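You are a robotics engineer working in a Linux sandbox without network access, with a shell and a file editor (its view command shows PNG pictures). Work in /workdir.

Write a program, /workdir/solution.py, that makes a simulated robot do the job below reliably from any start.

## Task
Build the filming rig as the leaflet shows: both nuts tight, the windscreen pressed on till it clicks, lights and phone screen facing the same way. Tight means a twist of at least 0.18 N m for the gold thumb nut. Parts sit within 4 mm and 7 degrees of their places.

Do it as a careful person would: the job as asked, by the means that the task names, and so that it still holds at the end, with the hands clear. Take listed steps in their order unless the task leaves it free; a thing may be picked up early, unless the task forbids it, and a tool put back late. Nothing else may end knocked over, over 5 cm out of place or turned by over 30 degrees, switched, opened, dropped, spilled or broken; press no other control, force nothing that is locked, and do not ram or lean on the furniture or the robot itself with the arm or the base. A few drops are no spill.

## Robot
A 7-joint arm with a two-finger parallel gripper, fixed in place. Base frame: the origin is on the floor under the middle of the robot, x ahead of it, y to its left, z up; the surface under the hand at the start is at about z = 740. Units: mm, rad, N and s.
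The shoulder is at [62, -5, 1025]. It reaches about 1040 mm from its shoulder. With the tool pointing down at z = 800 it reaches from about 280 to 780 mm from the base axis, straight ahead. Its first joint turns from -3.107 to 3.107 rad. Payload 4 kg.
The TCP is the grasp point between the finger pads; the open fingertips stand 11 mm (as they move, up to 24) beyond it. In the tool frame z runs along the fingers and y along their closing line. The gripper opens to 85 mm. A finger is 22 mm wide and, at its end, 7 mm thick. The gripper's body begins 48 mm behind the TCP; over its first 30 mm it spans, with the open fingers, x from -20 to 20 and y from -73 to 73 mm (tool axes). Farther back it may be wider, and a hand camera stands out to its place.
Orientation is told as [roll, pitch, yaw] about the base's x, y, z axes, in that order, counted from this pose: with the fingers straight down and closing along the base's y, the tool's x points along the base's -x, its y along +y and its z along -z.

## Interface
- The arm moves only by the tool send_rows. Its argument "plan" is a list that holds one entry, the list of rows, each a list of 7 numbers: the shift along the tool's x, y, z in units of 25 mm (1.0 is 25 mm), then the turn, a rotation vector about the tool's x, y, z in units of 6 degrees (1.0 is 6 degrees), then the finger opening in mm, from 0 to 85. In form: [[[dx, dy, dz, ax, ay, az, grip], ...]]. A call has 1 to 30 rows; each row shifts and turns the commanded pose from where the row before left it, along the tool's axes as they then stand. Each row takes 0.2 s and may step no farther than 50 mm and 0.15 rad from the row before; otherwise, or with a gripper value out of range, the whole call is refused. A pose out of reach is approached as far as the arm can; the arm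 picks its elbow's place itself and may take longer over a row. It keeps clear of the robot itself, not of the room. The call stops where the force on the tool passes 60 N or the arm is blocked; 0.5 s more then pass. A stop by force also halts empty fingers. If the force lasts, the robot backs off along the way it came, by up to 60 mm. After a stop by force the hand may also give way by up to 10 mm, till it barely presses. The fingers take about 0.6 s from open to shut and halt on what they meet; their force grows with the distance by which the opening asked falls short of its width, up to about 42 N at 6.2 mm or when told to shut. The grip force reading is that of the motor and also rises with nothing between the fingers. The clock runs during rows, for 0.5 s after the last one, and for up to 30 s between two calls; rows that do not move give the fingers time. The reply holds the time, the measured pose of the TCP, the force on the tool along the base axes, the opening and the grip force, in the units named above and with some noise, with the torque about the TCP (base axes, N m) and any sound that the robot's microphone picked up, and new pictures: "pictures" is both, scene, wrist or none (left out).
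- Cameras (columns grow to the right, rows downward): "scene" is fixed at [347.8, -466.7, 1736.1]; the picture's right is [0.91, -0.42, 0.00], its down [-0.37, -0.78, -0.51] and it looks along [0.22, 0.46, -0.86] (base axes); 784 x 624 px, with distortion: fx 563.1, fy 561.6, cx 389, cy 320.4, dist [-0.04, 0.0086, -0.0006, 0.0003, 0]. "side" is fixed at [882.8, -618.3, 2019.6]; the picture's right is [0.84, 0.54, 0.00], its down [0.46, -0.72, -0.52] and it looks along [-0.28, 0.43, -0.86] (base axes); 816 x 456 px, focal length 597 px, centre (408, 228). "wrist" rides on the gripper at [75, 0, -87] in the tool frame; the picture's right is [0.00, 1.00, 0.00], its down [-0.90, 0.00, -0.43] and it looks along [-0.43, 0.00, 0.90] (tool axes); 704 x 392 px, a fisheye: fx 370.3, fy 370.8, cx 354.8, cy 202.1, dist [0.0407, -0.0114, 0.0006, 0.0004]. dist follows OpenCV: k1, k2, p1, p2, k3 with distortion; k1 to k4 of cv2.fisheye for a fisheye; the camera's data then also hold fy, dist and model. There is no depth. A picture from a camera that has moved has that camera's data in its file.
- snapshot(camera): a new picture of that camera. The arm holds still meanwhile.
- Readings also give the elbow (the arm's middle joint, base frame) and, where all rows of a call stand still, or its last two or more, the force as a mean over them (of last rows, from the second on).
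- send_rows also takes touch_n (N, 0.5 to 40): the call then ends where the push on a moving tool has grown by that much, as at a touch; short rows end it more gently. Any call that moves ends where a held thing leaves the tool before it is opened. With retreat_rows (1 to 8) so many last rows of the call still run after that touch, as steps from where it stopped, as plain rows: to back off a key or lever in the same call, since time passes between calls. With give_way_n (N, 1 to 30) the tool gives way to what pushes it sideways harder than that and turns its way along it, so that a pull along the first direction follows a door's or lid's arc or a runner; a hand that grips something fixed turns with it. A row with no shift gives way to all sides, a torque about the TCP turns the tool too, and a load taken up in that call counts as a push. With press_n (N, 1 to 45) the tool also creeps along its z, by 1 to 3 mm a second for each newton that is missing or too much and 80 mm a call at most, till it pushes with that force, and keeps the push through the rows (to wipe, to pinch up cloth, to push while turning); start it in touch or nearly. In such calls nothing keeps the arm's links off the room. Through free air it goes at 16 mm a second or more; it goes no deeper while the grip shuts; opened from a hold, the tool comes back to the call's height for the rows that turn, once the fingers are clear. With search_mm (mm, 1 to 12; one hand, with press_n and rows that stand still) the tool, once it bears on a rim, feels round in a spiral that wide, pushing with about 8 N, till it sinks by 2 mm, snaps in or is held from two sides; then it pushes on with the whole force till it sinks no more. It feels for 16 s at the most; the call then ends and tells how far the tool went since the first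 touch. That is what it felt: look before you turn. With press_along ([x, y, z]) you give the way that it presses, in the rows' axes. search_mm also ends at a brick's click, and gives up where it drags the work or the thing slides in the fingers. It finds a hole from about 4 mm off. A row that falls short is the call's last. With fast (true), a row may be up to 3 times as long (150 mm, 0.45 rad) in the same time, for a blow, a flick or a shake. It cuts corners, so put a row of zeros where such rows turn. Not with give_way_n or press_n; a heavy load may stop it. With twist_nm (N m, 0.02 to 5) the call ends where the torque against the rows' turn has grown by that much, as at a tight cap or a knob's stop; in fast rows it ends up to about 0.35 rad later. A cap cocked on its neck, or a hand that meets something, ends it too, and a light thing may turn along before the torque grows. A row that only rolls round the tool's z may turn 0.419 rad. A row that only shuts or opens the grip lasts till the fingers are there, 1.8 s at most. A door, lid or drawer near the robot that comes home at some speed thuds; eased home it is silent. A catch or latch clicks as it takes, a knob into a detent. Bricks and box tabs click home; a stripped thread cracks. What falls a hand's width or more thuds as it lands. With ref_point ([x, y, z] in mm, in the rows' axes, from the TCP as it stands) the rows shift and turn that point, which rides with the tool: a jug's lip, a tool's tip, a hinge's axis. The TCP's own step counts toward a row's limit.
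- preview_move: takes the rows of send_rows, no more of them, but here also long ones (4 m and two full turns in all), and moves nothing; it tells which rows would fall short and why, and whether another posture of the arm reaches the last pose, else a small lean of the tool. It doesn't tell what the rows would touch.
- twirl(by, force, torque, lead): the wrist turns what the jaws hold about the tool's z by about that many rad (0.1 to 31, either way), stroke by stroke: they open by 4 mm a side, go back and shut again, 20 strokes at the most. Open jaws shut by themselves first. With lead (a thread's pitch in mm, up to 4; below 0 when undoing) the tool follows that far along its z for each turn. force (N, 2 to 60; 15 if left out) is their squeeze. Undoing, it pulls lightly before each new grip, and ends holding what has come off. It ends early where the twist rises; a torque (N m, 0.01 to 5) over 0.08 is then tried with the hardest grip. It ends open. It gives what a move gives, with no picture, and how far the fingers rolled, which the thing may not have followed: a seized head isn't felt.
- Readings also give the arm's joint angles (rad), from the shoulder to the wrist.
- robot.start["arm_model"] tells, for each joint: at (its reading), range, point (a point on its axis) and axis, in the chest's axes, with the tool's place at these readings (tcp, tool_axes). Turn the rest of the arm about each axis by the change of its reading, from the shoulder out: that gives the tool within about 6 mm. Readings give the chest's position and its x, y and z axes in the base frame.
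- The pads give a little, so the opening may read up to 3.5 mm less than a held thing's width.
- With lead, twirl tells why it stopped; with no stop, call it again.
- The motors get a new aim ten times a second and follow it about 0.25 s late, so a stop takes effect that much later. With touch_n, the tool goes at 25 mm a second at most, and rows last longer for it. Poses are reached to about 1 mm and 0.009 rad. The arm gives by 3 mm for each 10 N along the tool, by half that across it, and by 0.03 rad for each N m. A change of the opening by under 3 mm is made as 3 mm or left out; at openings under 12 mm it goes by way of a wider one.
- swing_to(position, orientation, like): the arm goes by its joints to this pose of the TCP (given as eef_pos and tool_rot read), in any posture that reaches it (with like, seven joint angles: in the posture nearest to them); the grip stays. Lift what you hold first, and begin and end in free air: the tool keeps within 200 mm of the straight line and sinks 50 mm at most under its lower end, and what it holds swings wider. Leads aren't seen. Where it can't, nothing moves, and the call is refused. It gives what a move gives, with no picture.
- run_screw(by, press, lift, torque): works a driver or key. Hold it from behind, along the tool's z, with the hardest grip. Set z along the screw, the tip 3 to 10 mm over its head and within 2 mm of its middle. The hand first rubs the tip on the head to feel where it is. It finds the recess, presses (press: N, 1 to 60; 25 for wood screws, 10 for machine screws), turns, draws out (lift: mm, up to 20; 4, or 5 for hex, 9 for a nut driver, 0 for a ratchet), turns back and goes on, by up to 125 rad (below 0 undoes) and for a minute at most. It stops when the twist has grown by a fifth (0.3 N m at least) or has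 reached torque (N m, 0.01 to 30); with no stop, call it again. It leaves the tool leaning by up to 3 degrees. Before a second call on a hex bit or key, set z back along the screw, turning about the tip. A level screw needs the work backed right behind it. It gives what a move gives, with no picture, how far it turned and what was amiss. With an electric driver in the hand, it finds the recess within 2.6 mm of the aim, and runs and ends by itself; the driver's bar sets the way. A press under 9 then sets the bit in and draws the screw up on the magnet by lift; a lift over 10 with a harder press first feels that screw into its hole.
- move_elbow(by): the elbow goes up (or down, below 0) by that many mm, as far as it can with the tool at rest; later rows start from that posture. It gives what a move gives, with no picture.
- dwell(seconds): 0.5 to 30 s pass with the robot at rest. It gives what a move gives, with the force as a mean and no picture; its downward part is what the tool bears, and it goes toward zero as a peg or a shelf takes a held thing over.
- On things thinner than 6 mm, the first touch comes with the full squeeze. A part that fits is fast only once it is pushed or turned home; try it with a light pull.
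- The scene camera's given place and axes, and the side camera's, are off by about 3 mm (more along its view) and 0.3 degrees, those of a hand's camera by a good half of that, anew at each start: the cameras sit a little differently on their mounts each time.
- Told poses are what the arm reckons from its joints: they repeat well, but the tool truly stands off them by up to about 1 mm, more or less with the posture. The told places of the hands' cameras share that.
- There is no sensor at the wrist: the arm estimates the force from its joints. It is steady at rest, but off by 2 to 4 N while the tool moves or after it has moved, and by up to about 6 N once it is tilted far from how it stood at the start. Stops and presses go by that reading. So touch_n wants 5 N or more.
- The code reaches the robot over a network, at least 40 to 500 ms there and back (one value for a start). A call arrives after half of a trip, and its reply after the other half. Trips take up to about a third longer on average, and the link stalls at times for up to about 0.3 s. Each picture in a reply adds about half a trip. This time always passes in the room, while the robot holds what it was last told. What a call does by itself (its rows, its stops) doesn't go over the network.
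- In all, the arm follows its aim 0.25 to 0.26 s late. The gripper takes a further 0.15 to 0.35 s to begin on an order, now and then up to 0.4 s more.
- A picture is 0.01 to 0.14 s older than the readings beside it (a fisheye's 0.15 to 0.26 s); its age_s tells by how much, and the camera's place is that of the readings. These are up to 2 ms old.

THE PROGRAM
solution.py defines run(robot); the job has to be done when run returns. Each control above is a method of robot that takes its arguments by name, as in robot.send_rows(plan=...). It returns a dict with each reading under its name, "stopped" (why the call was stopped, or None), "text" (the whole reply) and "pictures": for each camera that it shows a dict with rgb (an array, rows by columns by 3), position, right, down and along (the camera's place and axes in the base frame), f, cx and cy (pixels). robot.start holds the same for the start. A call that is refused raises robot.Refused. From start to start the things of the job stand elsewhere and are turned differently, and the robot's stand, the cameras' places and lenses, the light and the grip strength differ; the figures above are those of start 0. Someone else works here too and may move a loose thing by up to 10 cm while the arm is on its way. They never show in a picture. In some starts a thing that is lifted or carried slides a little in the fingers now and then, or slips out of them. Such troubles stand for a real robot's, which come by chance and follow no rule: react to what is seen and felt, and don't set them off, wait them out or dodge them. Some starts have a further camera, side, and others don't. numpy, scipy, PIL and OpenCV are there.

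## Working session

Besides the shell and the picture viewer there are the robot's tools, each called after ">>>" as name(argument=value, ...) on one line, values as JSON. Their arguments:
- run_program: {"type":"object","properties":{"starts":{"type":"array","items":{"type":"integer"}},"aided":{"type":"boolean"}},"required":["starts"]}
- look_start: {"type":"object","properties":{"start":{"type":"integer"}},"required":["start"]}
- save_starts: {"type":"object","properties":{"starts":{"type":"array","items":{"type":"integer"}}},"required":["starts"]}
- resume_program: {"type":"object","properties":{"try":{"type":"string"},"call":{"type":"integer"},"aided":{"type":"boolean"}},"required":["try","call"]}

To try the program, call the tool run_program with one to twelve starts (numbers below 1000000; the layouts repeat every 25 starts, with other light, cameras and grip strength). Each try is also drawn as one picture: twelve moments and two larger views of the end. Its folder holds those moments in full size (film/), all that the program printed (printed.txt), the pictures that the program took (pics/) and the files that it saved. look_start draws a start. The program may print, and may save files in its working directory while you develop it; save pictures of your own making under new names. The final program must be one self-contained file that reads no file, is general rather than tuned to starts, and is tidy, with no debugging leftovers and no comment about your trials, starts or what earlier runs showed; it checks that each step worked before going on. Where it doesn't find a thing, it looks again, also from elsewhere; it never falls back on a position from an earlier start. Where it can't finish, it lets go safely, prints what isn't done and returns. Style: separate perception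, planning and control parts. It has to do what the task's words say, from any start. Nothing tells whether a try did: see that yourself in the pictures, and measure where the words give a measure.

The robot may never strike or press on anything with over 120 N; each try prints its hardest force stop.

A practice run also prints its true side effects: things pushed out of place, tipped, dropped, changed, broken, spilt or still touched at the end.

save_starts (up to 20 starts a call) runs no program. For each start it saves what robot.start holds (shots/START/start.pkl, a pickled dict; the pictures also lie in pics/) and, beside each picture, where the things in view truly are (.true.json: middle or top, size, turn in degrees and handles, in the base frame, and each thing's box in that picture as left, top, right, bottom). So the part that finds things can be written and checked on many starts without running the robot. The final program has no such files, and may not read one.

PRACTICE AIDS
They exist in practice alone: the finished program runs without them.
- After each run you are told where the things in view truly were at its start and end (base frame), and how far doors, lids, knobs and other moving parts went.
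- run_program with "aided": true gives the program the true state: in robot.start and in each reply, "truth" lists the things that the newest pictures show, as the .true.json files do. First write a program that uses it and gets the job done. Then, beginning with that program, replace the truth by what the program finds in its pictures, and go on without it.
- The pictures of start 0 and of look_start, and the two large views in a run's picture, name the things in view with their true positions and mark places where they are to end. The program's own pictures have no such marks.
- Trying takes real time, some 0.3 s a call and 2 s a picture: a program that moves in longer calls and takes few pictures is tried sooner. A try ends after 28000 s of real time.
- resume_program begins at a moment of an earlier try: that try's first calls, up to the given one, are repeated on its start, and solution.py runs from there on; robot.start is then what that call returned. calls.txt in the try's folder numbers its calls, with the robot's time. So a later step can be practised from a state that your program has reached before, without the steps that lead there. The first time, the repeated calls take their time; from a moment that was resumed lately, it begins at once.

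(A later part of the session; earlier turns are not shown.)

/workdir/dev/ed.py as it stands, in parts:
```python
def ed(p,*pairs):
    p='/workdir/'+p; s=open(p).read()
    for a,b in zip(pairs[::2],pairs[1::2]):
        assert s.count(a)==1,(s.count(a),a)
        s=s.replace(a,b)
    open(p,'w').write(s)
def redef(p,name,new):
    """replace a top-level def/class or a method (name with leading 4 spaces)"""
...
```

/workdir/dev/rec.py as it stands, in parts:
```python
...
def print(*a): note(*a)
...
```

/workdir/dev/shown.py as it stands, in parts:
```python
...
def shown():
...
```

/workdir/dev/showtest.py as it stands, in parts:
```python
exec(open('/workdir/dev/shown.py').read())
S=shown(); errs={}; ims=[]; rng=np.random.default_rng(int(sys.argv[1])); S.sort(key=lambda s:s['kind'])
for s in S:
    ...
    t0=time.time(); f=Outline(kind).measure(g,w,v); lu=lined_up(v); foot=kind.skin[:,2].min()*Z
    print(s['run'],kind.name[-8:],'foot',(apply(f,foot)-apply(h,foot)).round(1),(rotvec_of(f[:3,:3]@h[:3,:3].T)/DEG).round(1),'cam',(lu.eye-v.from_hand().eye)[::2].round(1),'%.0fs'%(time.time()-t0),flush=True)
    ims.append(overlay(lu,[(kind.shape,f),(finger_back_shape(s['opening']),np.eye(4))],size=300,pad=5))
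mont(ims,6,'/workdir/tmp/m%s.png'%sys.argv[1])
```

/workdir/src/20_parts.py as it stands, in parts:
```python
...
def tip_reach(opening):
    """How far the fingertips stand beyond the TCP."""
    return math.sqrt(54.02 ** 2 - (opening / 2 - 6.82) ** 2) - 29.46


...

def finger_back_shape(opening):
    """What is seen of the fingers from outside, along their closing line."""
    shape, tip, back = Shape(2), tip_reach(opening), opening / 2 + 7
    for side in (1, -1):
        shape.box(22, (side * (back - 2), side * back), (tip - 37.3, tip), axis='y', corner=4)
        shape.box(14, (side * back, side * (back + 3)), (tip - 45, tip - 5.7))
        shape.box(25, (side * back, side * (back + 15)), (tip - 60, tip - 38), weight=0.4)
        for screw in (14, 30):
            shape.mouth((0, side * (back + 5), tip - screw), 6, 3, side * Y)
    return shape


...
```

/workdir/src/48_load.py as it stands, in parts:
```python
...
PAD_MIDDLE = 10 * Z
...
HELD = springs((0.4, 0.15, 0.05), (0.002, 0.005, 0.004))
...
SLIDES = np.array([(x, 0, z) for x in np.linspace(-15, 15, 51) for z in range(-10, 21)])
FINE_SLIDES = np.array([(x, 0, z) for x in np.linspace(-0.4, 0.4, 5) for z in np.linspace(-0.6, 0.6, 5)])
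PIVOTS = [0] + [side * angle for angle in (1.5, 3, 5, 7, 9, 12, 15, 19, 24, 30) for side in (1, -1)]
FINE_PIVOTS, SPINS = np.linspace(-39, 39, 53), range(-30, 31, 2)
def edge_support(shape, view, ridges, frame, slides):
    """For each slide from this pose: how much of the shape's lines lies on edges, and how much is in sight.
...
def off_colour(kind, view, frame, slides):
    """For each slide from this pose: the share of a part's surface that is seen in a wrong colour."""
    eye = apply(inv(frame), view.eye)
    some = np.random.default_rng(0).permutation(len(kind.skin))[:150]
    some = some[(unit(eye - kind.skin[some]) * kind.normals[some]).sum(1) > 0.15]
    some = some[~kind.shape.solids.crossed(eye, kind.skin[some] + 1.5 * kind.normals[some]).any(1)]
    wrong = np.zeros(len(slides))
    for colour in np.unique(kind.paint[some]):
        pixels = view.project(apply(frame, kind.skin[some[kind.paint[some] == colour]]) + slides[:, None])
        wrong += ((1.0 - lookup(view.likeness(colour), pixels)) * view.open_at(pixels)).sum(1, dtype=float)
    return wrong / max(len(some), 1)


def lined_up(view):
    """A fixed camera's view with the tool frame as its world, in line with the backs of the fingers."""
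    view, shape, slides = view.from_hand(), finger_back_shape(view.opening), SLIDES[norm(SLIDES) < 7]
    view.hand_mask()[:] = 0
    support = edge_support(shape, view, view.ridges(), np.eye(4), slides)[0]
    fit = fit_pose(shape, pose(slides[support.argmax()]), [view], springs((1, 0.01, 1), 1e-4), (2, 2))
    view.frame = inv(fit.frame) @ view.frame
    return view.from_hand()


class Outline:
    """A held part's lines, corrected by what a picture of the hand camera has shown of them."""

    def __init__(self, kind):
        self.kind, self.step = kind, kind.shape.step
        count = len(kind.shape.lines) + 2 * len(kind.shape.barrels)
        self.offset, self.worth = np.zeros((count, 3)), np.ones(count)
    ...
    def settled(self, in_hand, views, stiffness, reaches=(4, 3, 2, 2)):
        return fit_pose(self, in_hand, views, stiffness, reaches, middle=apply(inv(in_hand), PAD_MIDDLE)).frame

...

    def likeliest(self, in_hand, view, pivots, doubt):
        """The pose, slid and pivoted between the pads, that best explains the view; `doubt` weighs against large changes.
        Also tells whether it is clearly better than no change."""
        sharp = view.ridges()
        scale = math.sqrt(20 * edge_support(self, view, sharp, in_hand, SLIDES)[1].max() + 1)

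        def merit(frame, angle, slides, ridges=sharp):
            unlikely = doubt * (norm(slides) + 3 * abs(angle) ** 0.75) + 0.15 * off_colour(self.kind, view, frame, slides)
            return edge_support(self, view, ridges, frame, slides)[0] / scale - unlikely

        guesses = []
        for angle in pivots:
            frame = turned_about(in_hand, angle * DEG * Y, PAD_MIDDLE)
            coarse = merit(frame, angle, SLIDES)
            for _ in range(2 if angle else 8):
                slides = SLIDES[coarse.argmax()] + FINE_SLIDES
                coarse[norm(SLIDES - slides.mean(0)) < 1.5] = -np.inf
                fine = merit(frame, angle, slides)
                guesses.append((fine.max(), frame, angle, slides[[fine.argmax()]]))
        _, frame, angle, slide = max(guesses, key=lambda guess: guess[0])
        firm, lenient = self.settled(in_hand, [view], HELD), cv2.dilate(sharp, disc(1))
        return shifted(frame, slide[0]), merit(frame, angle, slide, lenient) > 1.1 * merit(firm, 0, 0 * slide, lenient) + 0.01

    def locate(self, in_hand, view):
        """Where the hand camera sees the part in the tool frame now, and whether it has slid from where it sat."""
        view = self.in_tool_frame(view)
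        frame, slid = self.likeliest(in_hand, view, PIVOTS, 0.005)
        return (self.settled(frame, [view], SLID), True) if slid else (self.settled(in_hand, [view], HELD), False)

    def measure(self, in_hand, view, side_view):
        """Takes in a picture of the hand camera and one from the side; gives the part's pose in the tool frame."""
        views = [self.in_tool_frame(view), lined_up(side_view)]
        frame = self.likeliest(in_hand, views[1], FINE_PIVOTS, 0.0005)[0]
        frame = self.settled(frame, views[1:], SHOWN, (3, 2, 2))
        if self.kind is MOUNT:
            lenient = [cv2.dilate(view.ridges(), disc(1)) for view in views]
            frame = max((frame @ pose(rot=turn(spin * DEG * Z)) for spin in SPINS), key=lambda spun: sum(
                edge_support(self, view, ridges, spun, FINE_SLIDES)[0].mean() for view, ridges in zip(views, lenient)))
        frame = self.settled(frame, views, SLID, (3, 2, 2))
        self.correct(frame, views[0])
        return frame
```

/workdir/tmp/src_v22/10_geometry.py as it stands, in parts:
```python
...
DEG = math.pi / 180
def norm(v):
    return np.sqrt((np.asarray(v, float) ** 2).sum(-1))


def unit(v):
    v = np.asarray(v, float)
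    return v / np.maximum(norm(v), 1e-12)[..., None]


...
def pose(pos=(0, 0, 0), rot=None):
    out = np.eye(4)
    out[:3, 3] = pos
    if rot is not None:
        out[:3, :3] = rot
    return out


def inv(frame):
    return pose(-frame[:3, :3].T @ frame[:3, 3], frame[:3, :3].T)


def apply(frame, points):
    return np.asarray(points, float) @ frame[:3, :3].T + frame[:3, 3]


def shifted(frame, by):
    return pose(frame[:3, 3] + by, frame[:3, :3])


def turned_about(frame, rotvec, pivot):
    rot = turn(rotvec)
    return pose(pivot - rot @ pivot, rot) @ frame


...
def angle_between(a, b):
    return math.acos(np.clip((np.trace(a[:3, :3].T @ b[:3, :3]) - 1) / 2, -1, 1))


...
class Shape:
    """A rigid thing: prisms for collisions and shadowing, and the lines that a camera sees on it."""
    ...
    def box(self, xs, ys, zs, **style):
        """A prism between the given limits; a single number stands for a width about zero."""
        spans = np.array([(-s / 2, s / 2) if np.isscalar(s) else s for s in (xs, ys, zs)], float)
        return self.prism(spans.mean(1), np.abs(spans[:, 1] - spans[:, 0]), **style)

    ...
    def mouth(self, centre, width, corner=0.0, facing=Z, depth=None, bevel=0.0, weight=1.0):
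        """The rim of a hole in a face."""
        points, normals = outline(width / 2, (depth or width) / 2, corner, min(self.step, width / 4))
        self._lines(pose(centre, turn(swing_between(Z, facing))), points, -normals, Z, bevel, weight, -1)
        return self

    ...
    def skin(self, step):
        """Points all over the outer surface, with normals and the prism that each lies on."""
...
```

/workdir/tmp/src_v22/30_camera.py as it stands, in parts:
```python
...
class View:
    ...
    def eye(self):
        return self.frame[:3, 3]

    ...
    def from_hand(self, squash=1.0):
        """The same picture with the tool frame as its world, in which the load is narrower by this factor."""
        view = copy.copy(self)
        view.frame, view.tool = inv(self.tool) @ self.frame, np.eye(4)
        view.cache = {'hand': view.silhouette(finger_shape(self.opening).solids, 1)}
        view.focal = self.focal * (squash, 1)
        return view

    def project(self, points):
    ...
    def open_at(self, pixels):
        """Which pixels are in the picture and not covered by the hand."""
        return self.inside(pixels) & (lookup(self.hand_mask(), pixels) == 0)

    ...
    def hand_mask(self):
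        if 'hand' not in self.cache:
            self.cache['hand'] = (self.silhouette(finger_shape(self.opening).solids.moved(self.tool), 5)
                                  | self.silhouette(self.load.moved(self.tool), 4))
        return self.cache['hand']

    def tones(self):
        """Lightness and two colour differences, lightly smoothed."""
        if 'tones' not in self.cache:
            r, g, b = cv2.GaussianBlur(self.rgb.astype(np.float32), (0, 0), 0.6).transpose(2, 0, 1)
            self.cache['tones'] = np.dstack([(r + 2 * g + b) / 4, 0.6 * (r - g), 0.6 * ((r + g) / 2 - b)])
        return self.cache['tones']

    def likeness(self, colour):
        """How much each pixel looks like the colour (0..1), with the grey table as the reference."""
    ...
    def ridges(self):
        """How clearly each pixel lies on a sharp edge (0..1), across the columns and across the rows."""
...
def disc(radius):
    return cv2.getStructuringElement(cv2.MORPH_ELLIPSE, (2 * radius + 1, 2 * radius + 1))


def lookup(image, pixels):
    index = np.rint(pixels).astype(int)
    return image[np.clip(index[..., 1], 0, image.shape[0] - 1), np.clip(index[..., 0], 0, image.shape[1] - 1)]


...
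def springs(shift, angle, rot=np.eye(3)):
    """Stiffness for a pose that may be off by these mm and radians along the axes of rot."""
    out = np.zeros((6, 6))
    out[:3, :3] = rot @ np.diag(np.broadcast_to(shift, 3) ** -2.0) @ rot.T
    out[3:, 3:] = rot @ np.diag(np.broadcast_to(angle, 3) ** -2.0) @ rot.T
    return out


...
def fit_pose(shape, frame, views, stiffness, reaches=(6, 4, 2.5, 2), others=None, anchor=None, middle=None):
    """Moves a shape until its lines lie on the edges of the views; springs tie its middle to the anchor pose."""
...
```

View /workdir/tmp/m2.png

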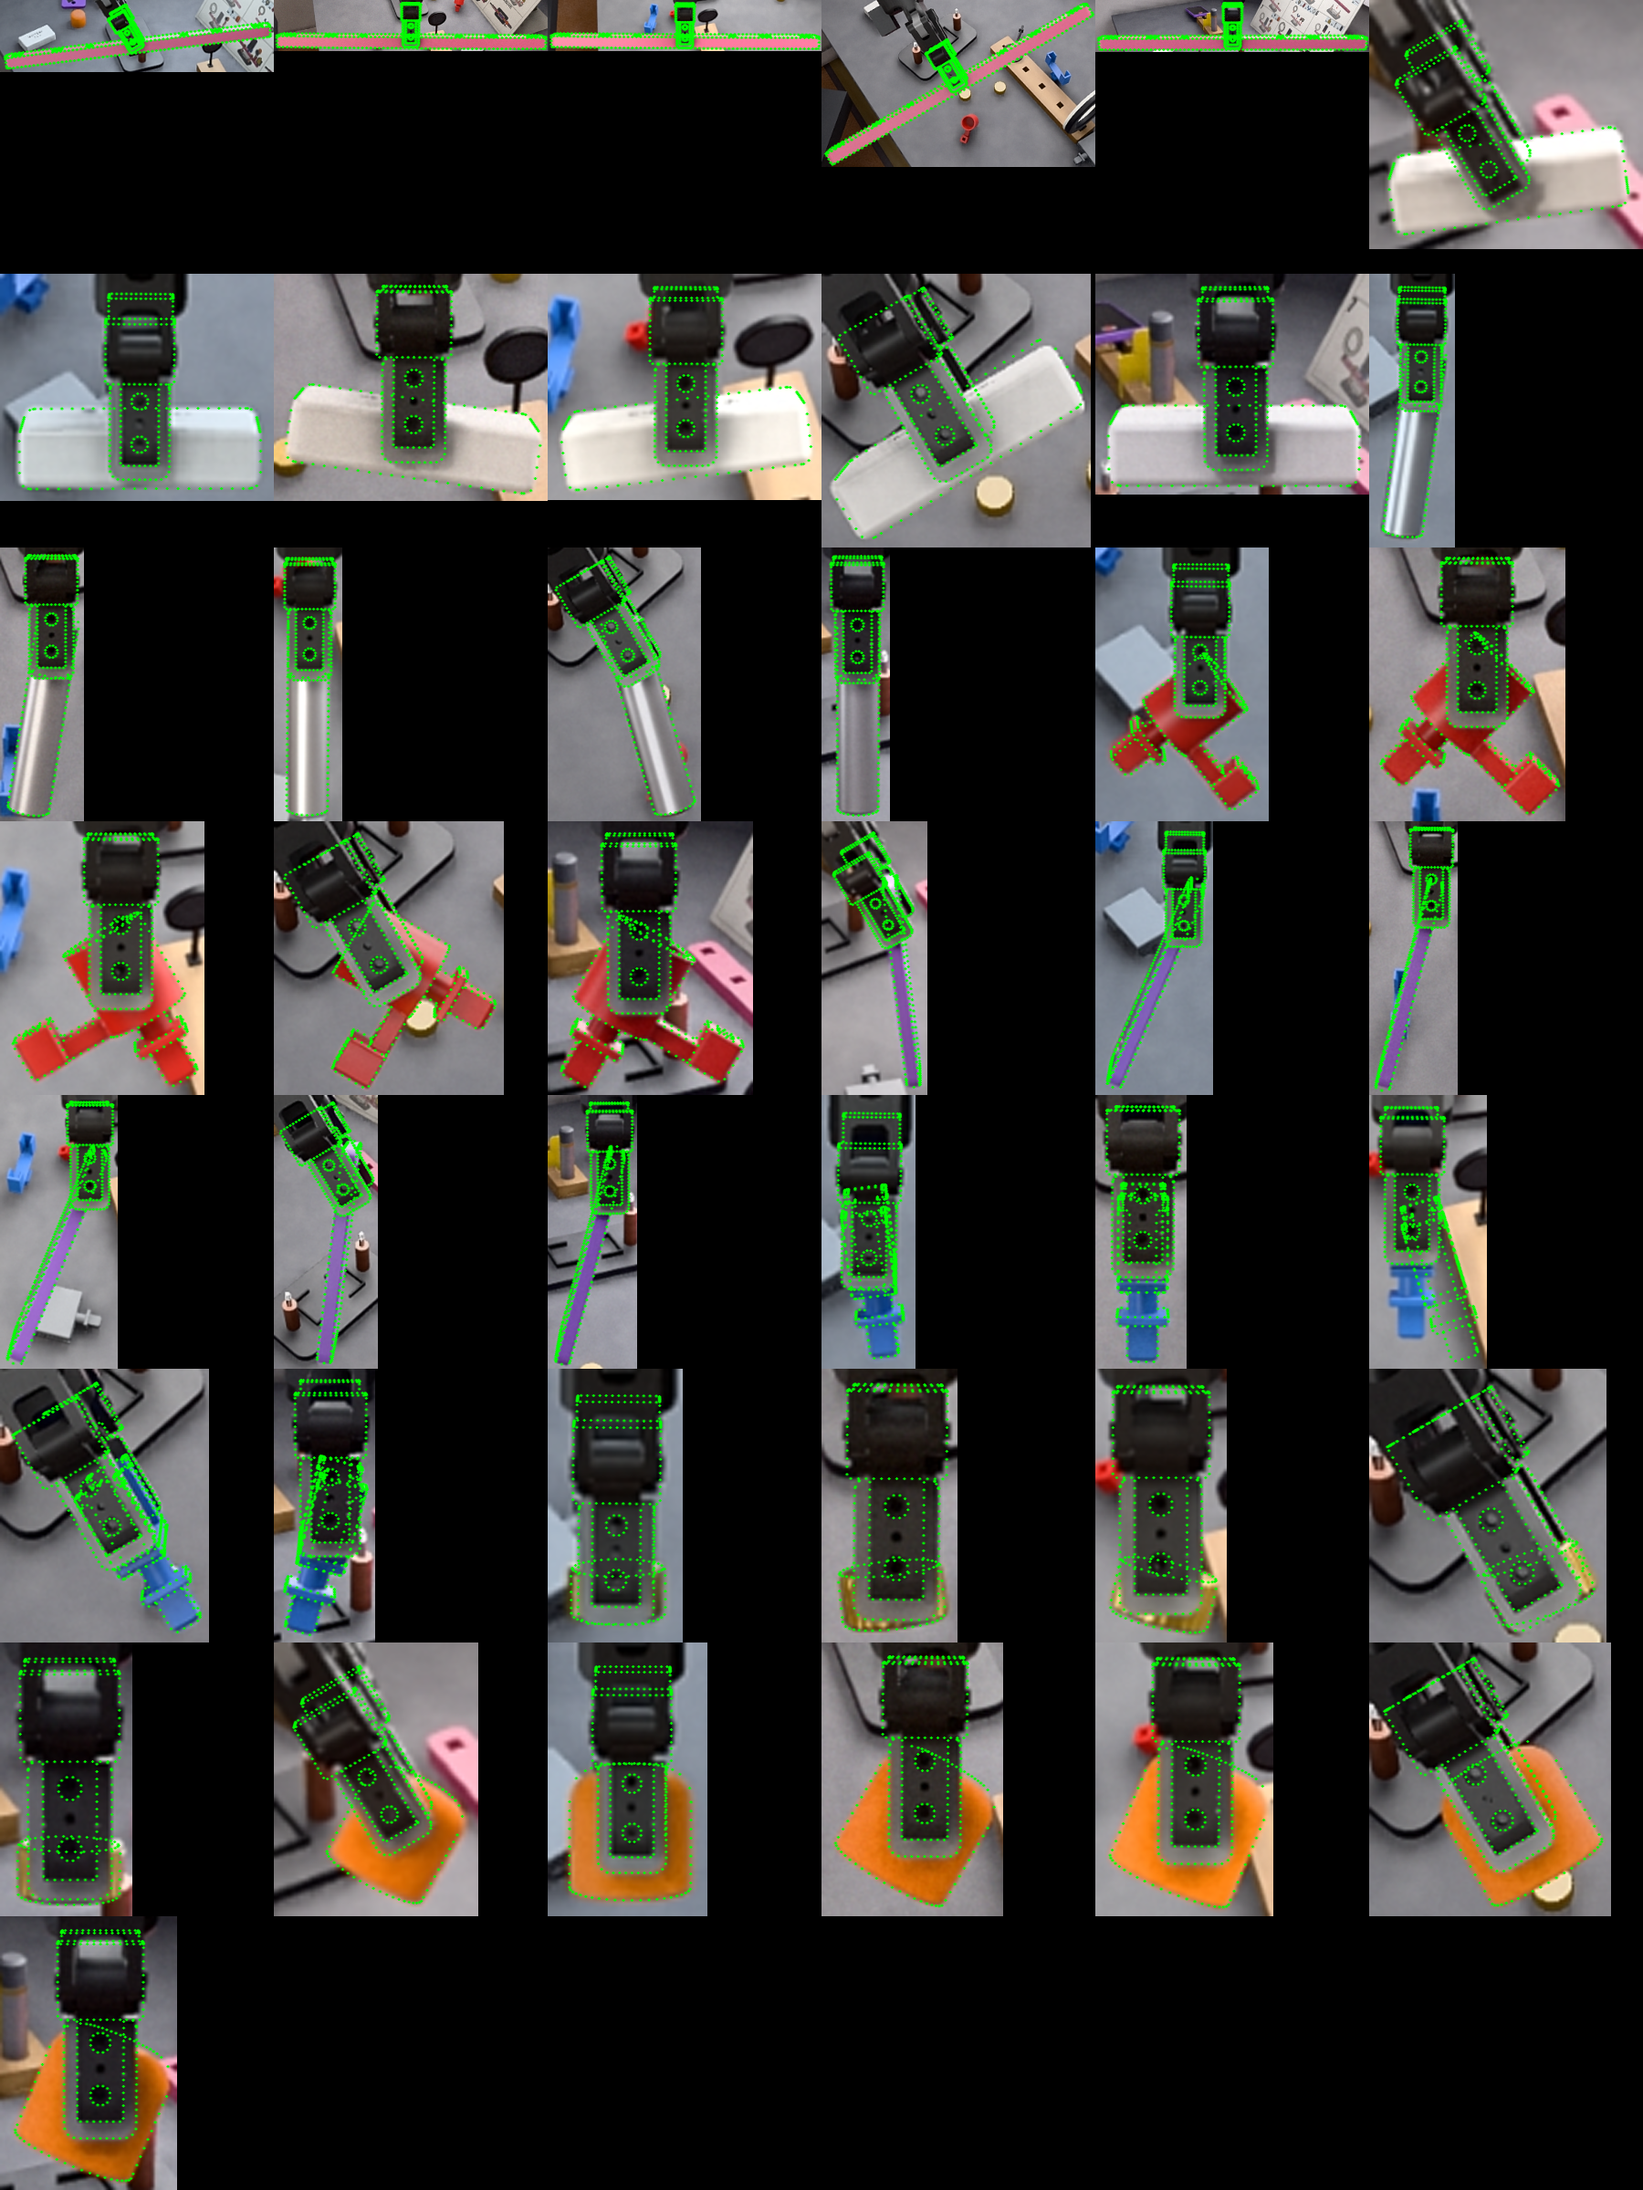

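```bash
cd /workdir; export OMP_NUM_THREADS=1 OPENBLAS_NUM_THREADS=1; cat > tmp/e.py <<'E'
exec(open('/workdir/dev/ed.py').read())
redef('src/20_parts.py','finger_back_shape','''
def finger_back_shape(opening, side):
    """A finger as it looks from outside, along the closing line: a grey pad screwed to a dark bracket."""
    shape, tip, back = Shape(2, 'dark'), tip_reach(opening), opening / 2 + 7
    shape.box(22, (side * (back - 2), side * back), (tip - 37.3, tip), axis='y', corner=4, colour='grey')
    shape.box(14, (side * back, side * (back + 3)), (tip - 45, tip - 5.7))
    shape.box(25, (side * back, side * (back + 15)), (tip - 50, tip - 38), weight=0.4)
    for screw in (14, 30):
        shape.mouth((0, side * (back + 5), tip - screw), 6, 3, side * Y)
    return shape
''')
redef('src/48_load.py','lined_up','''
def lined_up(view):
    """A fixed camera's view with the tool frame as its world, in line with the back of the nearer finger."""
    view, slides = view.from_hand(), SLIDES[norm(SLIDES) < 7]
    view.hand_mask()[:] = 0
    shape = finger_back_shape(view.opening, np.sign(view.eye[1]))
    points, normals, prisms = shape.skin(1)
    seen = normals @ unit(view.eye) > 0.7
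    shades = np.log(lookup(view.tones()[..., 0], view.project(points[seen] + slides[:, None])) + 10)
    pad = np.array(shape.colours)[prisms[seen]] == 'grey'
    pattern = unit(shades - shades.mean(1, keepdims=True)) @ unit(pad - pad.mean())
    support, amount = edge_support(shape, view, view.ridges(), np.eye(4), slides)
    slide = slides[(support / amount.max(initial=1) + 2 * pattern - 0.01 * norm(slides)).argmax()]
    view.frame = inv(fit_pose(shape, pose(slide), [view], springs((1, 0.01, 1), 1e-4), (2, 2)).frame) @ view.frame
    return view.from_hand()
''')
ed('src/48_load.py','''    wrong = np.zeros(len(slides))
''','''    wrong, seen = np.zeros(len(slides)), np.zeros(len(slides))
''','''        wrong += ((1.0 - lookup(view.likeness(colour), pixels)) * view.open_at(pixels)).sum(1, dtype=float)
    return wrong / max(len(some), 1)''','''        wrong += ((1.0 - lookup(view.likeness(colour), pixels)) * view.open_at(pixels)).sum(1, dtype=float)
        seen += view.open_at(pixels).sum(1)
    return (wrong + 1) / (seen + 3)''')
redef('src/48_load.py','    likeliest','''
    def merit(self, view, ridges, frame, slides, scale):
        """How well each slide from this pose explains a view."""
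        colour_weight = 0.15 if view.fisheye else 0.3
        return edge_support(self, view, ridges, frame, slides)[0] / scale - colour_weight * off_colour(self.kind, view, frame, slides)

    def likeliest(self, in_hand, views, pivots, doubt):
        """The pose, slid and pivoted between the pads, that best explains the views; `doubt` weighs against large changes.
        Also tells whether it is clearly better than no change."""
        sharp = [view.ridges() for view in views]
        scales = [math.sqrt(20 * edge_support(self, *pair, in_hand, SLIDES)[1].max() + 1) for pair in zip(views, sharp)]

        def merit(frame, angle, slides, ridges=sharp):
            worth = sum(self.merit(view, edges, frame, slides, scale) for view, edges, scale in zip(views, ridges, scales))
            return worth - doubt * (norm(slides) + 3 * abs(angle) ** 0.75)

        guesses = []
        for angle in pivots:
            frame = turned_about(in_hand, angle * DEG * Y, PAD_MIDDLE)
            coarse = merit(frame, angle, SLIDES)
            for _ in range(2 if angle else 8):
                slides = SLIDES[coarse.argmax()] + FINE_SLIDES
                coarse[norm(SLIDES - slides.mean(0)) < 1.5] = -np.inf
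                fine = merit(frame, angle, slides)
                guesses.append((fine.max(), frame, angle, slides[[fine.argmax()]]))
        _, frame, angle, slide = max(guesses, key=lambda guess: guess[0])
        firm, lenient = self.settled(in_hand, views, HELD), [cv2.dilate(edges, disc(1)) for edges in sharp]
        return shifted(frame, slide[0]), merit(frame, angle, slide, lenient) > 1.1 * merit(firm, 0, 0 * slide, lenient) + 0.01
''')
ed('src/48_load.py','self.likeliest(in_hand, view, PIVOTS','self.likeliest(in_hand, [view], PIVOTS','self.likeliest(in_hand, views[1], FINE_PIVOTS','self.likeliest(in_hand, views[JOINT:], FINE_PIVOTS')
ed('dev/showtest.py',"finger_back_shape(s['opening'])","finger_back_shape(s['opening'],np.sign(lu.eye[1]))","S=shown();","JOINT=int(sys.argv[1])%2; S=shown();","default_rng(int(sys.argv[1]))","default_rng(int(sys.argv[1])//2)",
"    print(s['run'],","    if (abs(apply(f,foot)-apply(h,foot))>(1.2,1,2.5)).any() or angle_between(f,h)>2*DEG: print(s['run'],")
E
python3 tmp/e.py; python3 dev/showtest.py 2 > tmp/o1.txt 2>&1 & python3 dev/showtest.py 3 > tmp/o2.txt 2>&1; wait; echo joint; cat tmp/o1.txt; echo side only; cat tmp/o2.txt
```

```text
joint
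150 ll light foot [ 1.3  0.1 -0.8] [-0.1  0.5 -0.1] cam [1.1 0.3] 8s
151 t filter foot [ 0.   0.3 -2.5] [-0.2  0.7  0.2] cam [-2.3 -0.3] 4s
168 t filter foot [-2.8  0.2  2.5] [-0.1 -4.1  0.1] cam [-1.4  0.8] 4s
151 crophone foot [ 2.2  0.3 -4.6] [-0.1  0.5 -0. ] cam [-2.4 -0. ] 4s
168 crophone foot [-1.1 -0.1  4.1] [ 0.   0.3 -0. ] cam [-1.9  1.3] 4s
171 crophone foot [ 0.4  0.  -2.9] [-0.   0.1 -0. ] cam [0.2 2.1] 4s
151 ne mount foot [ 0.6  0.1 -0.9] [ 4.9  0.4 -4.1] cam [-2.4 -0. ] 6s
150 phone foot [-49.6   0.1 -17.5] [ -0.1 -21.1   0. ] cam [1.1 0.3] 5s
154 phone foot [-0.5 -0.3  6.2] [0.1 0.4 0.2] cam [1.  2.1] 5s
168 phone foot [-12.6  -0.2  -4.9] [ 0.1 -5.8 -0. ] cam [-1.   0.7] 6s
151 e cradle foot [-31.5   0.    9. ] [ -0.  -38.1  -0.1] cam [-2.8 -0.8] 12s
168 e cradle foot [-27.9   0.2   9.1] [ -0.2 -31.5  -0.1] cam [-1.4  0.9] 12s
168 p shield foot [-5.8 -0.7  7.4] [ 0.4 -2.2 -0.1] cam [-1.5  1.1] 4s
161 ng light foot [ 0.4 -1.1  0.1] [0.4 0.1 0.3] cam [1.3 1.2] 6s
151 humb nut foot [ 0.6 -0.1  0. ] [ 0.   5.5 -0. ] cam [-2.4 -0.3] 3s
168 humb nut foot [ 0.7 -0.  -0.5] [-0.   4.2  0. ] cam [-1.7  1.6] 3s
171 humb nut foot [ 0.8 -0.  -0.5] [ 0.   4.1 -0. ] cam [0. 2.] 3s
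150 ndscreen foot [ 1.4 -0.  -1.2] [ 0.   1.5 -0.1] cam [0.9 0.4] 3s
151 ndscreen foot [-1.2  0.  -1.5] [-0.  -2.9 -0. ] cam [-2.4 -0.2] 3s
side only
168 battery foot [ 1.   0.  -1.8] [-0.2  2.2 -0. ] cam [-1.5  1.4] 2s
150 ll light foot [ 1.3  0.1 -0.8] [-0.   0.6 -0.1] cam [1.1 0.3] 4s
151 t filter foot [ 0.   0.3 -2.6] [-0.2  0.7  0.2] cam [-2.3 -0.3] 3s
168 t filter foot [-2.8  0.2  2.5] [-0.1 -4.1  0. ] cam [-1.4  0.8] 3s
151 crophone foot [ 2.1  0.3 -3.9] [-0.1  0.4 -0. ] cam [-2.4 -0. ] 2s
161 crophone foot [-2.  -0.1 -1.3] [ 0. -1.  0.] cam [1.1 1.1] 2s
168 crophone foot [ 1.2 -0.1 -2.9] [0.1 0.6 0. ] cam [-1.9  1.3] 2s
151 ne mount foot [ 0.6  0.1 -0.9] [ 4.9  0.5 -4.1] cam [-2.4 -0. ] 3s
154 phone foot [-1.1 -0.2  8.3] [0.1 0.4 0.3] cam [1.  2.1] 2s
151 e cradle foot [ 0.5  0.1 -3.1] [-0.1  0.9  0.2] cam [-2.8 -0.8] 6s
161 e cradle foot [25.6 -0.1 12. ] [ 0.  16.9 -0.4] cam [1.4 0.3] 6s
168 p shield foot [-5.8 -0.7  7.4] [ 0.4 -2.2 -0.1] cam [-1.5  1.1] 3s
161 ng light foot [ 0.4 -1.1  0.1] [0.4 0.1 0.3] cam [1.3 1.2] 5s
151 humb nut foot [ 0.6 -0.  -1. ] [0.  2.6 0. ] cam [-2.4 -0.3] 2s
168 humb nut foot [ 0.7 -0.  -0.5] [-0.   4.2  0. ] cam [-1.7  1.6] 2s
150 ndscreen foot [ 1.7 -0.  -1.5] [ 0.   0.3 -0.1] cam [0.9 0.4] 2s
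161 ndscreen foot [ 1.3  0.1 -1.2] [-0.   0.6 -0. ] cam [1.2 1.3] 2s
```

```bash
cd /workdir; export OMP_NUM_THREADS=1 OPENBLAS_NUM_THREADS=1; cat > tmp/e.py <<'E'
exec(open('/workdir/dev/ed.py').read())
ed('src/48_load.py','views[JOINT:]','views[1:]','0.15 if view.fisheye else 0.3','0.15 if view.fisheye else 0.8')
ed('dev/showtest.py',"'%.0fs'%(time.time()-t0)","[((t['centre']-apply(s['tool']@f,kind.middle))@s['tool'][:3,:3]).round(1) for t in s['truth'] or [] if norm(t['centre']-apply(s['tool']@f,kind.middle))<40]","//2)",")")
E
python3 tmp/e.py; python3 dev/showtest.py 1 > tmp/o1.txt 2>&1 & python3 dev/showtest.py 3 > tmp/o2.txt 2>&1; wait; cat tmp/o1.txt; echo; cut -c1-60 tmp/o2.txt; cat src/65_steps.py | sed -n '1,135p'
```

```text
168 battery foot [ 1.   0.  -1.8] [-0.2  2.2 -0. ] cam [-1.5  1.4] [array([-1.1,  0.3, -0.5])]
150 ll light foot [ 1.3  0.1 -0.8] [-0.   0.6 -0.1] cam [1.1 0.3] [array([-0.9, -1.4,  0.5])]
151 t filter foot [ 0.   0.3 -2.6] [-0.2  0.7  0.2] cam [-2.3 -0.3] [array([-0.8,  0.2, -0. ])]
168 t filter foot [-2.8  0.2  2.5] [-0.1 -4.1  0. ] cam [-1.4  0.8] [array([-0. ,  0. , -0.9])]
151 crophone foot [ 2.1  0.3 -3.9] [-0.1  0.4 -0. ] cam [-2.4 -0. ] [array([-1.4, -0.6,  1.7])]
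161 crophone foot [-2.  -0.1 -1.3] [ 0. -1.  0.] cam [1.1 1.1] [array([ 0.4, -0.8,  2.4])]
168 crophone foot [ 1.2 -0.1 -2.9] [0.1 0.6 0. ] cam [-1.9  1.3] [array([0. , 0.5, 1.2])]
151 ne mount foot [ 0.6  0.  -0.8] [ 4.8  1.  -4. ] cam [-2.4 -0. ] [array([-2. ,  0.2, -0.4])]
154 phone foot [-1.1 -0.2  8.3] [0.1 0.4 0.3] cam [1.  2.1] [array([-0. ,  1.8, -0.4])]
151 e cradle foot [ 0.5  0.1 -3.1] [-0.1  0.9  0.2] cam [-2.8 -0.8] [array([-0.2, -0.5,  0.7])]
168 p shield foot [-5.8 -0.7  7.4] [ 0.4 -2.2 -0.1] cam [-1.5  1.1] [array([ 0.1,  0.1, -1.7])]
161 ng light foot [ 0.4 -1.1  0.1] [0.4 0.1 0.3] cam [1.3 1.2] [array([ 0.6,  0.3, -1. ])]
151 humb nut foot [ 0.6 -0.  -1. ] [0.  2.6 0. ] cam [-2.4 -0.3] [array([-1.1,  0.1, -0.4])]
150 ndscreen foot [ 1.6 -0.  -1.6] [ 0.  -0.9 -0.2] cam [0.9 0.4] [array([-1.2, -0.5,  1.3])]
161 ndscreen foot [ 1.3  0.1 -1.2] [-0.   0.6 -0. ] cam [1.2 1.3] [array([ 0.1, -0.6,  0.3])]

168 battery foot [ 1.   0.  -1.8] [-0.2  2.2 -0. ] cam [-1.5
151 t filter foot [ 0.   0.3 -2.6] [-0.2  0.8  0.2] cam [-2.
168 t filter foot [-2.8  0.2  2.5] [-0.1 -4.1  0.1] cam [-1.
151 crophone foot [ 2.2  0.3 -4.1] [-0.1  0.6 -0. ] cam [-2.
161 crophone foot [-2.1 -0.1 -1.3] [ 0.  -1.1  0. ] cam [1.1
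168 crophone foot [ 1.1 -0.1 -2.9] [0.1 0.4 0. ] cam [-1.9  
151 ne mount foot [ 0.6  0.  -0.8] [ 4.8  1.  -4. ] cam [-2.
154 phone foot [-1.2 -0.2  8.4] [0.  0.3 0.3] cam [1.  2.1] 
151 e cradle foot [ 0.3  0.1 -3.1] [-0.   0.4  0.2] cam [-2.
168 p shield foot [-5.8 -0.7  7.4] [ 0.4 -2.2 -0.1] cam [-1.
161 ng light foot [ 0.4 -1.1  0.1] [0.4 0.1 0.2] cam [1.3 1.
151 humb nut foot [ 0.6 -0.  -1.1] [0.  2.1 0. ] cam [-2.4 -
161 humb nut foot [ 0.2 -0.1 -0.5] [ 0.1 -2.6 -0. ] cam [1.2
168 humb nut foot [-0.8  0.  -2.2] [-0.  -3.1 -0. ] cam [-1.
150 ndscreen foot [ 1.6 -0.  -1.5] [ 0.  -0.3 -0.2] cam [0.9
161 ndscreen foot [ 1.3  0.1 -1.2] [-0.   0.5 -0. ] cam [1.2

# =====================================================================================
# Planning: the steps of the build
# =====================================================================================

REGRASP, FAILED = 3.5, 100.0
DRAG_LEVER, DRAG_GRIP = 100.0, 72.0


def seat_targets(world, seat):
    """The poses, all equally right, that the part may have in its seat."""
    return [Target(frame, seat) for frame in seat.kind.alike(world.the(seat.host).frame @ pose(seat.place))]


def seat_room(world, seat):
    """How far a part, in its seat and on the way down to it, stays from all that is not part of the rig.
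    For a nut, the hand that turns it counts too."""
    space = Space(world, *(t for t in world.things if t.seat or t.kind in (BASE, seat.kind)))
    frames = [target.frame for target in seat_targets(world, seat)]
    if seat.kind is NUT:
        return space.clearance(hand_body(42), *(frame @ pose(26 * Z, FINGERS_DOWN) for frame in frames))
    return space.clearance(part_body(seat.kind), *(shifted(frames[0], up * Z) for up in range(0, 70, 14)))


def pressing_pose(world, thing):
    """The tool's pose and the fingers' opening with which the fingertips touch a seated part's top."""
    kind, opening = thing.kind, 20 if thing.kind is MOUNT else 0
    space, top = Space(world, thing), kind.skin[norm(kind.skin[:, :2]) < 17, 2].max()
    tools = [thing.frame @ pose((top + tip_reach(opening)) * Z, turn(yaw * Z) @ FINGERS_DOWN)
             for yaw in np.arange(4) * math.pi / 2]
    return min(tools, key=lambda tool: strain_along(shifted(tool, (HOVER + thing.seat.entry) * Z), tool)
               + crowding(space.clearance(hand_body(opening), tool))), opening


def topmost(world, thing):
    """The part through which a part of the rig can be pressed down."""
    over = [rider for rider in world.riders(thing) if norm(rider.frame[:2, 3] - thing.frame[:2, 3]) < 10]
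    return max([thing] + over, key=lambda part: part.frame[2, 3])


def free_places(world, thing, count=3):
    """Roomy places on the table, within easy reach and away from where the bar will be."""
    places = np.array([SHOULDER * (1, 1, 0) + far * heading(a) + TABLE_Z * Z
                       for far in range(320, 650, 25) for a in spread(-2, 2, 0.06)])
    places = places[world.inset(places) > 45 + thing.kind.radius]
    solids = Solids.union([world.solids(thing), BAR.shape.solids.moved(world.the(BASE).frame)])
    room = np.min([solids.distances(places + z * Z).min(1) for z in (10, 70, 130)], axis=0) - thing.kind.radius
    worth = np.where(room > 8, np.minimum(room, 90) - 0.15 * np.abs(norm(places[:, :2] - SHOULDER[:2]) - 470), -np.inf)
    found = []
    while len(found) < count and np.isfinite(worth.max(initial=-np.inf)):
        found.append(places[worth.argmax()])
        worth[norm(places - found[-1]) < 110] = -np.inf
    return found


def resting_poses(kind, down, place):
    return [kind.resting(down, place, yaw) for yaw in spread(0, 2 * math.pi, math.pi / 4)]


def relays(world, thing, frames, onward, bound):
    """Those of the poses on the table from which the thing can go on to one of the onward targets."""
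    found = []
    for frame in frames:
        second = TransferPlanner(*world.with_moved(thing, frame)).best(onward, bound - REGRASP)
        if second:
            rolls = [0] if thing.kind.turns or tilt_of(frame) < 0.1 else spread(0, 2 * math.pi, math.pi / 6)
            found += [Target(frame @ pose(rot=turn(a * Z)), cost=second.cost + REGRASP) for a in rolls]
            bound = min(bound, second.cost + REGRASP + 2)
    return found


def plan_transfer(world, thing, seat=None):
    """The next transfer that brings a thing toward its seat, or (without one) toward standing at a free place.
    Where that takes more than one grasp, the thing is first stood up or laid down handier."""
    kind, planner = thing.kind, TransferPlanner(world, thing)
    onward = seat_targets(world, seat) if seat else []
    best = planner.best(onward)
    if is_stored(thing) or (best and best.cost < REGRASP + 1.5) or not planner.can_take():
        return best
    places = free_places(world, thing)
    for rank, place in enumerate(places if kind.stands else []):
        frames = resting_poses(kind, kind.downs[0], place)
        standing = (relays(world, thing, frames, onward[:kind.turns or 12], FAILED) if seat
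                    else [Target(frame, cost=REGRASP) for frame in frames])
        onward += [replace(target, cost=target.cost + 0.2 * rank) for target in standing]
    best = planner.best(onward)
    lying = sorted(kind.downs[kind.stands:], key=lambda down: thing.frame[2, :3] @ unit(down))
    for down, place in itertools.product(lying, places):
        bound = best.cost if best else FAILED
        if bound < 2 * REGRASP + 3:
            break
        better = planner.best(relays(world, thing, resting_poses(kind, down, place), onward, bound), bound)
        if better or best:
            return better or best
    return best


def plan_parking(world, thing, grasp):
    """Where a held part can be set down: best standing at a free place, else lying, else where it lay.
    What cannot stand may be left at a slant, from which it sinks onto its face."""
    kind = thing.kind
    targets = [] if is_stored(thing) else [Target(thing.frame, cost=5)]
    slants = (0,) if kind.stands else (0, 0.3, 0.6, 1.0, 1.6)
    for place, down, slant in itertools.product(free_places(world, thing), kind.downs, slants):
        cost = 0 if kind.stands and down is kind.downs[0] else 3 + 3 * slant
        targets += [Target(frame, cost=cost) for some in resting_poses(kind, unit(down) - slant * Z, place)
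                    for frame in (kind.alike(some) if not kind.turns else [some])]
    return best_target(Space(world, thing), kind, grasp, targets)


def shoving_paths(world, thing, way, far):
    """Yields the tool poses with which the shut fingertips come down behind a thing and push it this way."""
    body, space, own = hand_body(0), Space(world, thing), Space(World(world.table, [thing]))
    outward = bearing_of(thing.middle - SHOULDER)
    leans = [np.zeros(3)] + [tilt * DEG * heading(outward + a * DEG - math.pi / 2)
                             for tilt in (25, 45, 57) for a in (0, 40, -40, 90, -90, 180)]
    for lean, quarters in itertools.product(leans, range(4)):
        rot = turn(lean) @ turn((bearing_of(way) + quarters * math.pi / 2) * Z) @ FINGERS_DOWN
        at_middle = pose(thing.middle - tip_reach(0) * rot[:, 2], rot)
        at_middle[2, 3] = TABLE_Z + 1.8 - (body.points @ rot[2]).min()
        starts = (shifted(at_middle, -back * way) for back in range(10, round(thing.kind.radius) + 60, 5))
        start = next((tool for tool in starts if posture(tool) is not None and
                      own.clearance(body, *(shifted(tool, up * Z) for up in range(0, 61, 15)), enough=3) > 3), None)
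        if start is not None:
            end = shifted(start, (far + 6) * way)
            path = [shifted(start, 60 * Z), start, end, shifted(end, 60 * Z - 10 * way)]
            tools = [blend(a, b, share) for a, b in zip(path, path[1:]) for share in np.linspace(0, 1, 7)]
            if strain_along(*path) < math.inf and space.clearance(body, *tools, enough=1) > 1:
                yield path


def plan_shove(world, thing):
    """How to push a thing that cannot be taken where it lies to a place where it can: the tool's poses, or None."""
    space, body = Space(world, thing), part_body(thing.kind).moved(shifted(thing.frame, 2 * Z))
    need = min(space.clearance(body, np.eye(4), enough=-np.inf), 1) - 1.5
```

```bash
cd /workdir; cat src/60_grasps.py; sed -n '136,165p' src/65_steps.py
```

```text
# =====================================================================================
# Planning: how to take a part and bring it to its place
# =====================================================================================

STAND_OFF, LIFT, HOVER = 50.0, 28.0, 18.0


@dataclass
class Grasp:
    hand: np.ndarray       # the tool's pose in the part's frame
    width: float
    opening: float         # of the fingers on the way in
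    lean: float            # the part rolls by this angle as the fingers shut
    cost: float

    @property
    def release(self):
        return min(self.width + 8, WIDEST)

    def tool_at(self, kind, frame):
        """The tool's pose to take a part that lies at this frame."""
        tool = frame @ self.hand
        if not self.lean:
            return tool
        rolled = turned_about(frame, self.lean * tool[:3, 0], apply(frame, kind.middle))
        sunk = apply(frame, kind.skin)[:, 2].min() - apply(rolled, kind.skin)[:, 2].min()
        return shifted(rolled, sunk * Z) @ self.hand


@dataclass
class Target:
    frame: np.ndarray      # the part's pose at the end
    seat: Seat = None      # without one, the part is only set on the table, to be taken anew
    cost: float = 0.0      # of all that remains to be done with it

    @property
    def drop(self):
        """The length of the last, straight way down."""
        return HOVER + (self.seat.entry if self.seat else 5)

    @property
    def steepest(self):
        """How far the hand may tilt: a nut is turned from above, and what cannot stand may need a level hand."""
        if not self.seat:
            return 62 * DEG
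        return (3 if self.seat.kind is NUT else 62 if self.seat.kind.stands else 92) * DEG


@dataclass
class Transfer:
    grasp: Grasp
    target: Target
    cost: float


def backed(tool, distance):
    return shifted(tool, -distance * tool[:3, 2])


def grasp_choices(thing):
    """All ways to take a thing from above; each is a list of grasps that differ in depth and opening."""
    rot = thing.frame[:3, :3]
    level = math.atan2(-rot[2, 0], rot[2, 1])
    for hold in thing.kind.holds:
        axes = [heading(level + a * DEG) for a in range(0, 180, 15)] if hold.axis is None else [hold.axis]
        leans = (0,) if hold.axis is None or is_stored(thing) else (0, 6 * DEG, -6 * DEG, 12 * DEG, -12 * DEG)
        openings = sorted({min(hold.width + extra, WIDEST) for extra in (16, 8)}, reverse=True)
        for axis, angle in itertools.product(axes, np.arange(-180, 180, 7.5) * DEG):
            approach = turn(angle * axis) @ (-Z if abs(axis[2]) < 0.5 else X)
            if abs(rot[2] @ axis) > 0.66 or rot[2] @ approach > -0.45:
                continue
            for side, lean in itertools.product((1, -1), leans):
                hand = pose(hold.spot, np.array([np.cross(side * axis, approach), side * axis, approach]).T)
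                cost = hold.cost + 0.8 * math.acos(min(-rot[2] @ approach, 1)) ** 2 + (1 + 8 * abs(lean)) * (lean != 0)
                cost += 8 * max(abs(rot[2] @ axis) - 0.33, 0)
                cost += 3 * sum(angle_between(hand, failed) < 0.35 for failed in thing.failed)
                yield [Grasp(backed(hand, tip_reach(hold.width) - depth), hold.width, opening, lean,
                             cost + 0.15 * i + 0.3 * j)
                       for j, opening in enumerate(openings) for i, depth in enumerate(hold.depths)]


def crowding(clearance):
    return 2.0 * max(0.0, 1 - clearance / 10) ** 2 if clearance >= 0 else math.inf


def room_cost(space, grasp, opening, tool):
    """The cost of coming in or leaving with the fingers this far open, and of having them shut there."""
    shut, wide = hand_body(round(grasp.width)), hand_body(round(opening))
    if space.clearance(shut, tool, ample=0) < 0 or space.clearance(wide, tool, ample=0) < 0:
        return math.inf
    return crowding(space.clearance(wide, *(backed(tool, d) for d in (8, 20, 35, STAND_OFF)), ample=10))


def lift_cost(space, kind, grasp, tool, lift):
    """The cost of getting away with the load: straight up, or out from under something."""
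    laden = laden_body(grasp.width, kind, inv(grasp.hand))
    lifted = shifted(tool, lift * Z)
    if space.clearance(hand_body(round(grasp.width)), shifted(tool, lift / 2 * Z), ample=0) < 0:
        return math.inf
    for cost, way in ((0, Z), (1, unit(tool[:3, 2] * (-1, -1, 0)))):
        if space.clearance(laden, *(shifted(lifted, d * way) for d in range(0, 100, 18)), enough=1, ample=1) >= 1:
            return cost
    return math.inf


def reaching_cost(grasp, target, bound=math.inf):
    """The target's own cost and that of the arm's posture there; infinite if it passes the bound."""
    tool = target.frame @ grasp.hand
    tilt = tilt_of(tool, -Z)
    cost = target.cost + 1.6 * tilt ** 2
    if tilt > target.steepest or cost >= bound:
        return math.inf
    return cost + strain_along(shifted(tool, target.drop * Z), tool, backed(tool, STAND_OFF))


def placing_cost(space, kind, grasp, target):
    tool = target.frame @ grasp.hand
    cost = room_cost(space, grasp, grasp.release, tool)
    return cost if cost < math.inf and lift_cost(space, kind, grasp, tool, target.drop) == 0 else math.inf


def best_target(space, kind, grasp, targets):
    """Where a part that is already held can go most easily; None if to none of the targets."""
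    best, bound = None, math.inf
    for cost, target in sorted(((reaching_cost(grasp, t), t) for t in targets), key=lambda pair: pair[0]):
        cost += placing_cost(space, kind, grasp, target) if cost < bound else 0
        if cost < bound:
            best, bound = target, cost
    return best


def still_fits(space, grasp, target):
    """Whether a part that has slid in the fingers can go into its seat all the same."""
    tool, off = shifted(target.frame @ grasp.hand, 3 * Z), grasp.hand[:3, 3]
    if target.seat.kind is NUT and (norm(off[:2]) > 1.5 or off[2] - tip_reach(grasp.width) > 10):
        return False
    room = space.clearance(hand_body(round(grasp.release)), *(backed(tool, d) for d in (0, 25, STAND_OFF)), enough=-1)
    return reaching_cost(grasp, target) < math.inf and room >= -1


class TransferPlanner:
    """Finds the grasp that suits both where a thing lies and where it is to go."""

    def __init__(self, world, thing):
        self.thing, self.kind = thing, thing.kind
        self.space = Space(world, thing)
        self.picks, self.pick_costs = [], {}
        for grasps in grasp_choices(thing):
            tool = grasps[0].tool_at(thing.kind, thing.frame)
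            strain = strain_along(backed(tool, STAND_OFF), tool, shifted(tool, LIFT * Z))
            if strain < math.inf:
                self.picks.append((grasps[0].cost + 0.5 * strain, tool, grasps))
        self.picks.sort(key=lambda pick: pick[0])

    def pick_cost(self, grasp):
        if id(grasp) not in self.pick_costs:
            tool = grasp.tool_at(self.kind, self.thing.frame)
            cost = room_cost(self.space, grasp, grasp.opening, tool)
            if cost < math.inf:
                fingers = apply(grasp.hand, hand_body(round(grasp.opening)).points)
                fingers = fingers[(np.abs(fingers - self.kind.middle) < self.kind.size / 2 + 2).all(1)]
                fits = self.kind.shape.solids.distances(fingers).min(initial=1) >= 1
                cost += lift_cost(self.space, self.kind, grasp, tool, LIFT) if fits else math.inf
            self.pick_costs[id(grasp)] = cost
        return self.pick_costs[id(grasp)]

    def can_take(self, bound=math.inf):
        return any(cost + self.pick_cost(grasp) < bound for cost, _, grasps in self.picks if cost < bound for grasp in grasps)

    def best(self, targets, bound=math.inf):
        """The cheapest transfer to one of the targets, if there is one that costs less than the bound."""
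        best, slack = None, 0.1
        for base_cost, pick_tool, grasps in self.picks if targets else []:
            if base_cost + min(target.cost for target in targets) + slack >= bound:
                break
            places = []
            for target in targets:
                cost = base_cost + 0.05 * angle_between(pick_tool, target.frame @ grasps[0].hand)
                places.append((cost + reaching_cost(grasps[0], target, bound - slack - cost), target))
            for (cost, target), grasp in itertools.product(sorted(places, key=lambda p: p[0]), grasps):
                cost += grasp.cost - grasps[0].cost
                if cost + slack < bound and cost + self.pick_cost(grasp) < bound:
                    cost += self.pick_cost(grasp) + placing_cost(self.space, self.kind, grasp, target)
                    if cost < bound:
                        best, bound = Transfer(grasp, target, cost), cost
                    slack += 0.03 * (best is not None)
        return best
    inward = bearing_of(SHOULDER - thing.middle)
    bearings = sorted(np.arange(-180, 180, 15) * DEG, key=abs)
    for bound, far, bearing in itertools.product((3, 8), (50, 85, 120), bearings):
        way = heading(inward + bearing)
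        end = shifted(thing.frame, far * way)
        if (world.inset(apply(end, thing.kind.skin)).min() > 30
                and space.clearance(body, *(pose(d * way) for d in range(10, far + 11, 10)), enough=need) >= need
                and TransferPlanner(*world.with_moved(thing, end)).can_take(bound)):
            path = next(shoving_paths(world, thing, way, far), None)
            if path:
                return path
    return None


def plan_step(world, seat):
    """The loose thing that gets into the seat most easily, and its next transfer; (None, None) if none does."""
    plans = [(thing, plan_transfer(world, thing, seat)) for thing in world.loose(seat.kind)]
    return min((p for p in plans if p[1]), key=lambda p: p[1].cost, default=(None, None))


def rehearse(world, base_frame, bound=math.inf):
    """What each step of the build would cost with the base at this pose, and which things lie awkwardly for it.
    Ends early once the sum passes the bound."""
    trial, costs, awkward = world.with_moved(world.the(BASE), base_frame)[0], [], []
    for seat in trial.open_seats():
        targets, spare = seat_targets(trial, seat), trial.loose(seat.kind)
        cost, thing = 2 * crowding(seat_room(trial, seat) / 1.5 - 2), spare[0]
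        if cost < FAILED:
            limit = FAILED if is_stored(thing) or seat.kind is BAR else REGRASP + 2
            plans = [(TransferPlanner(trial, thing).best(targets, limit), thing) for thing in spare]
```

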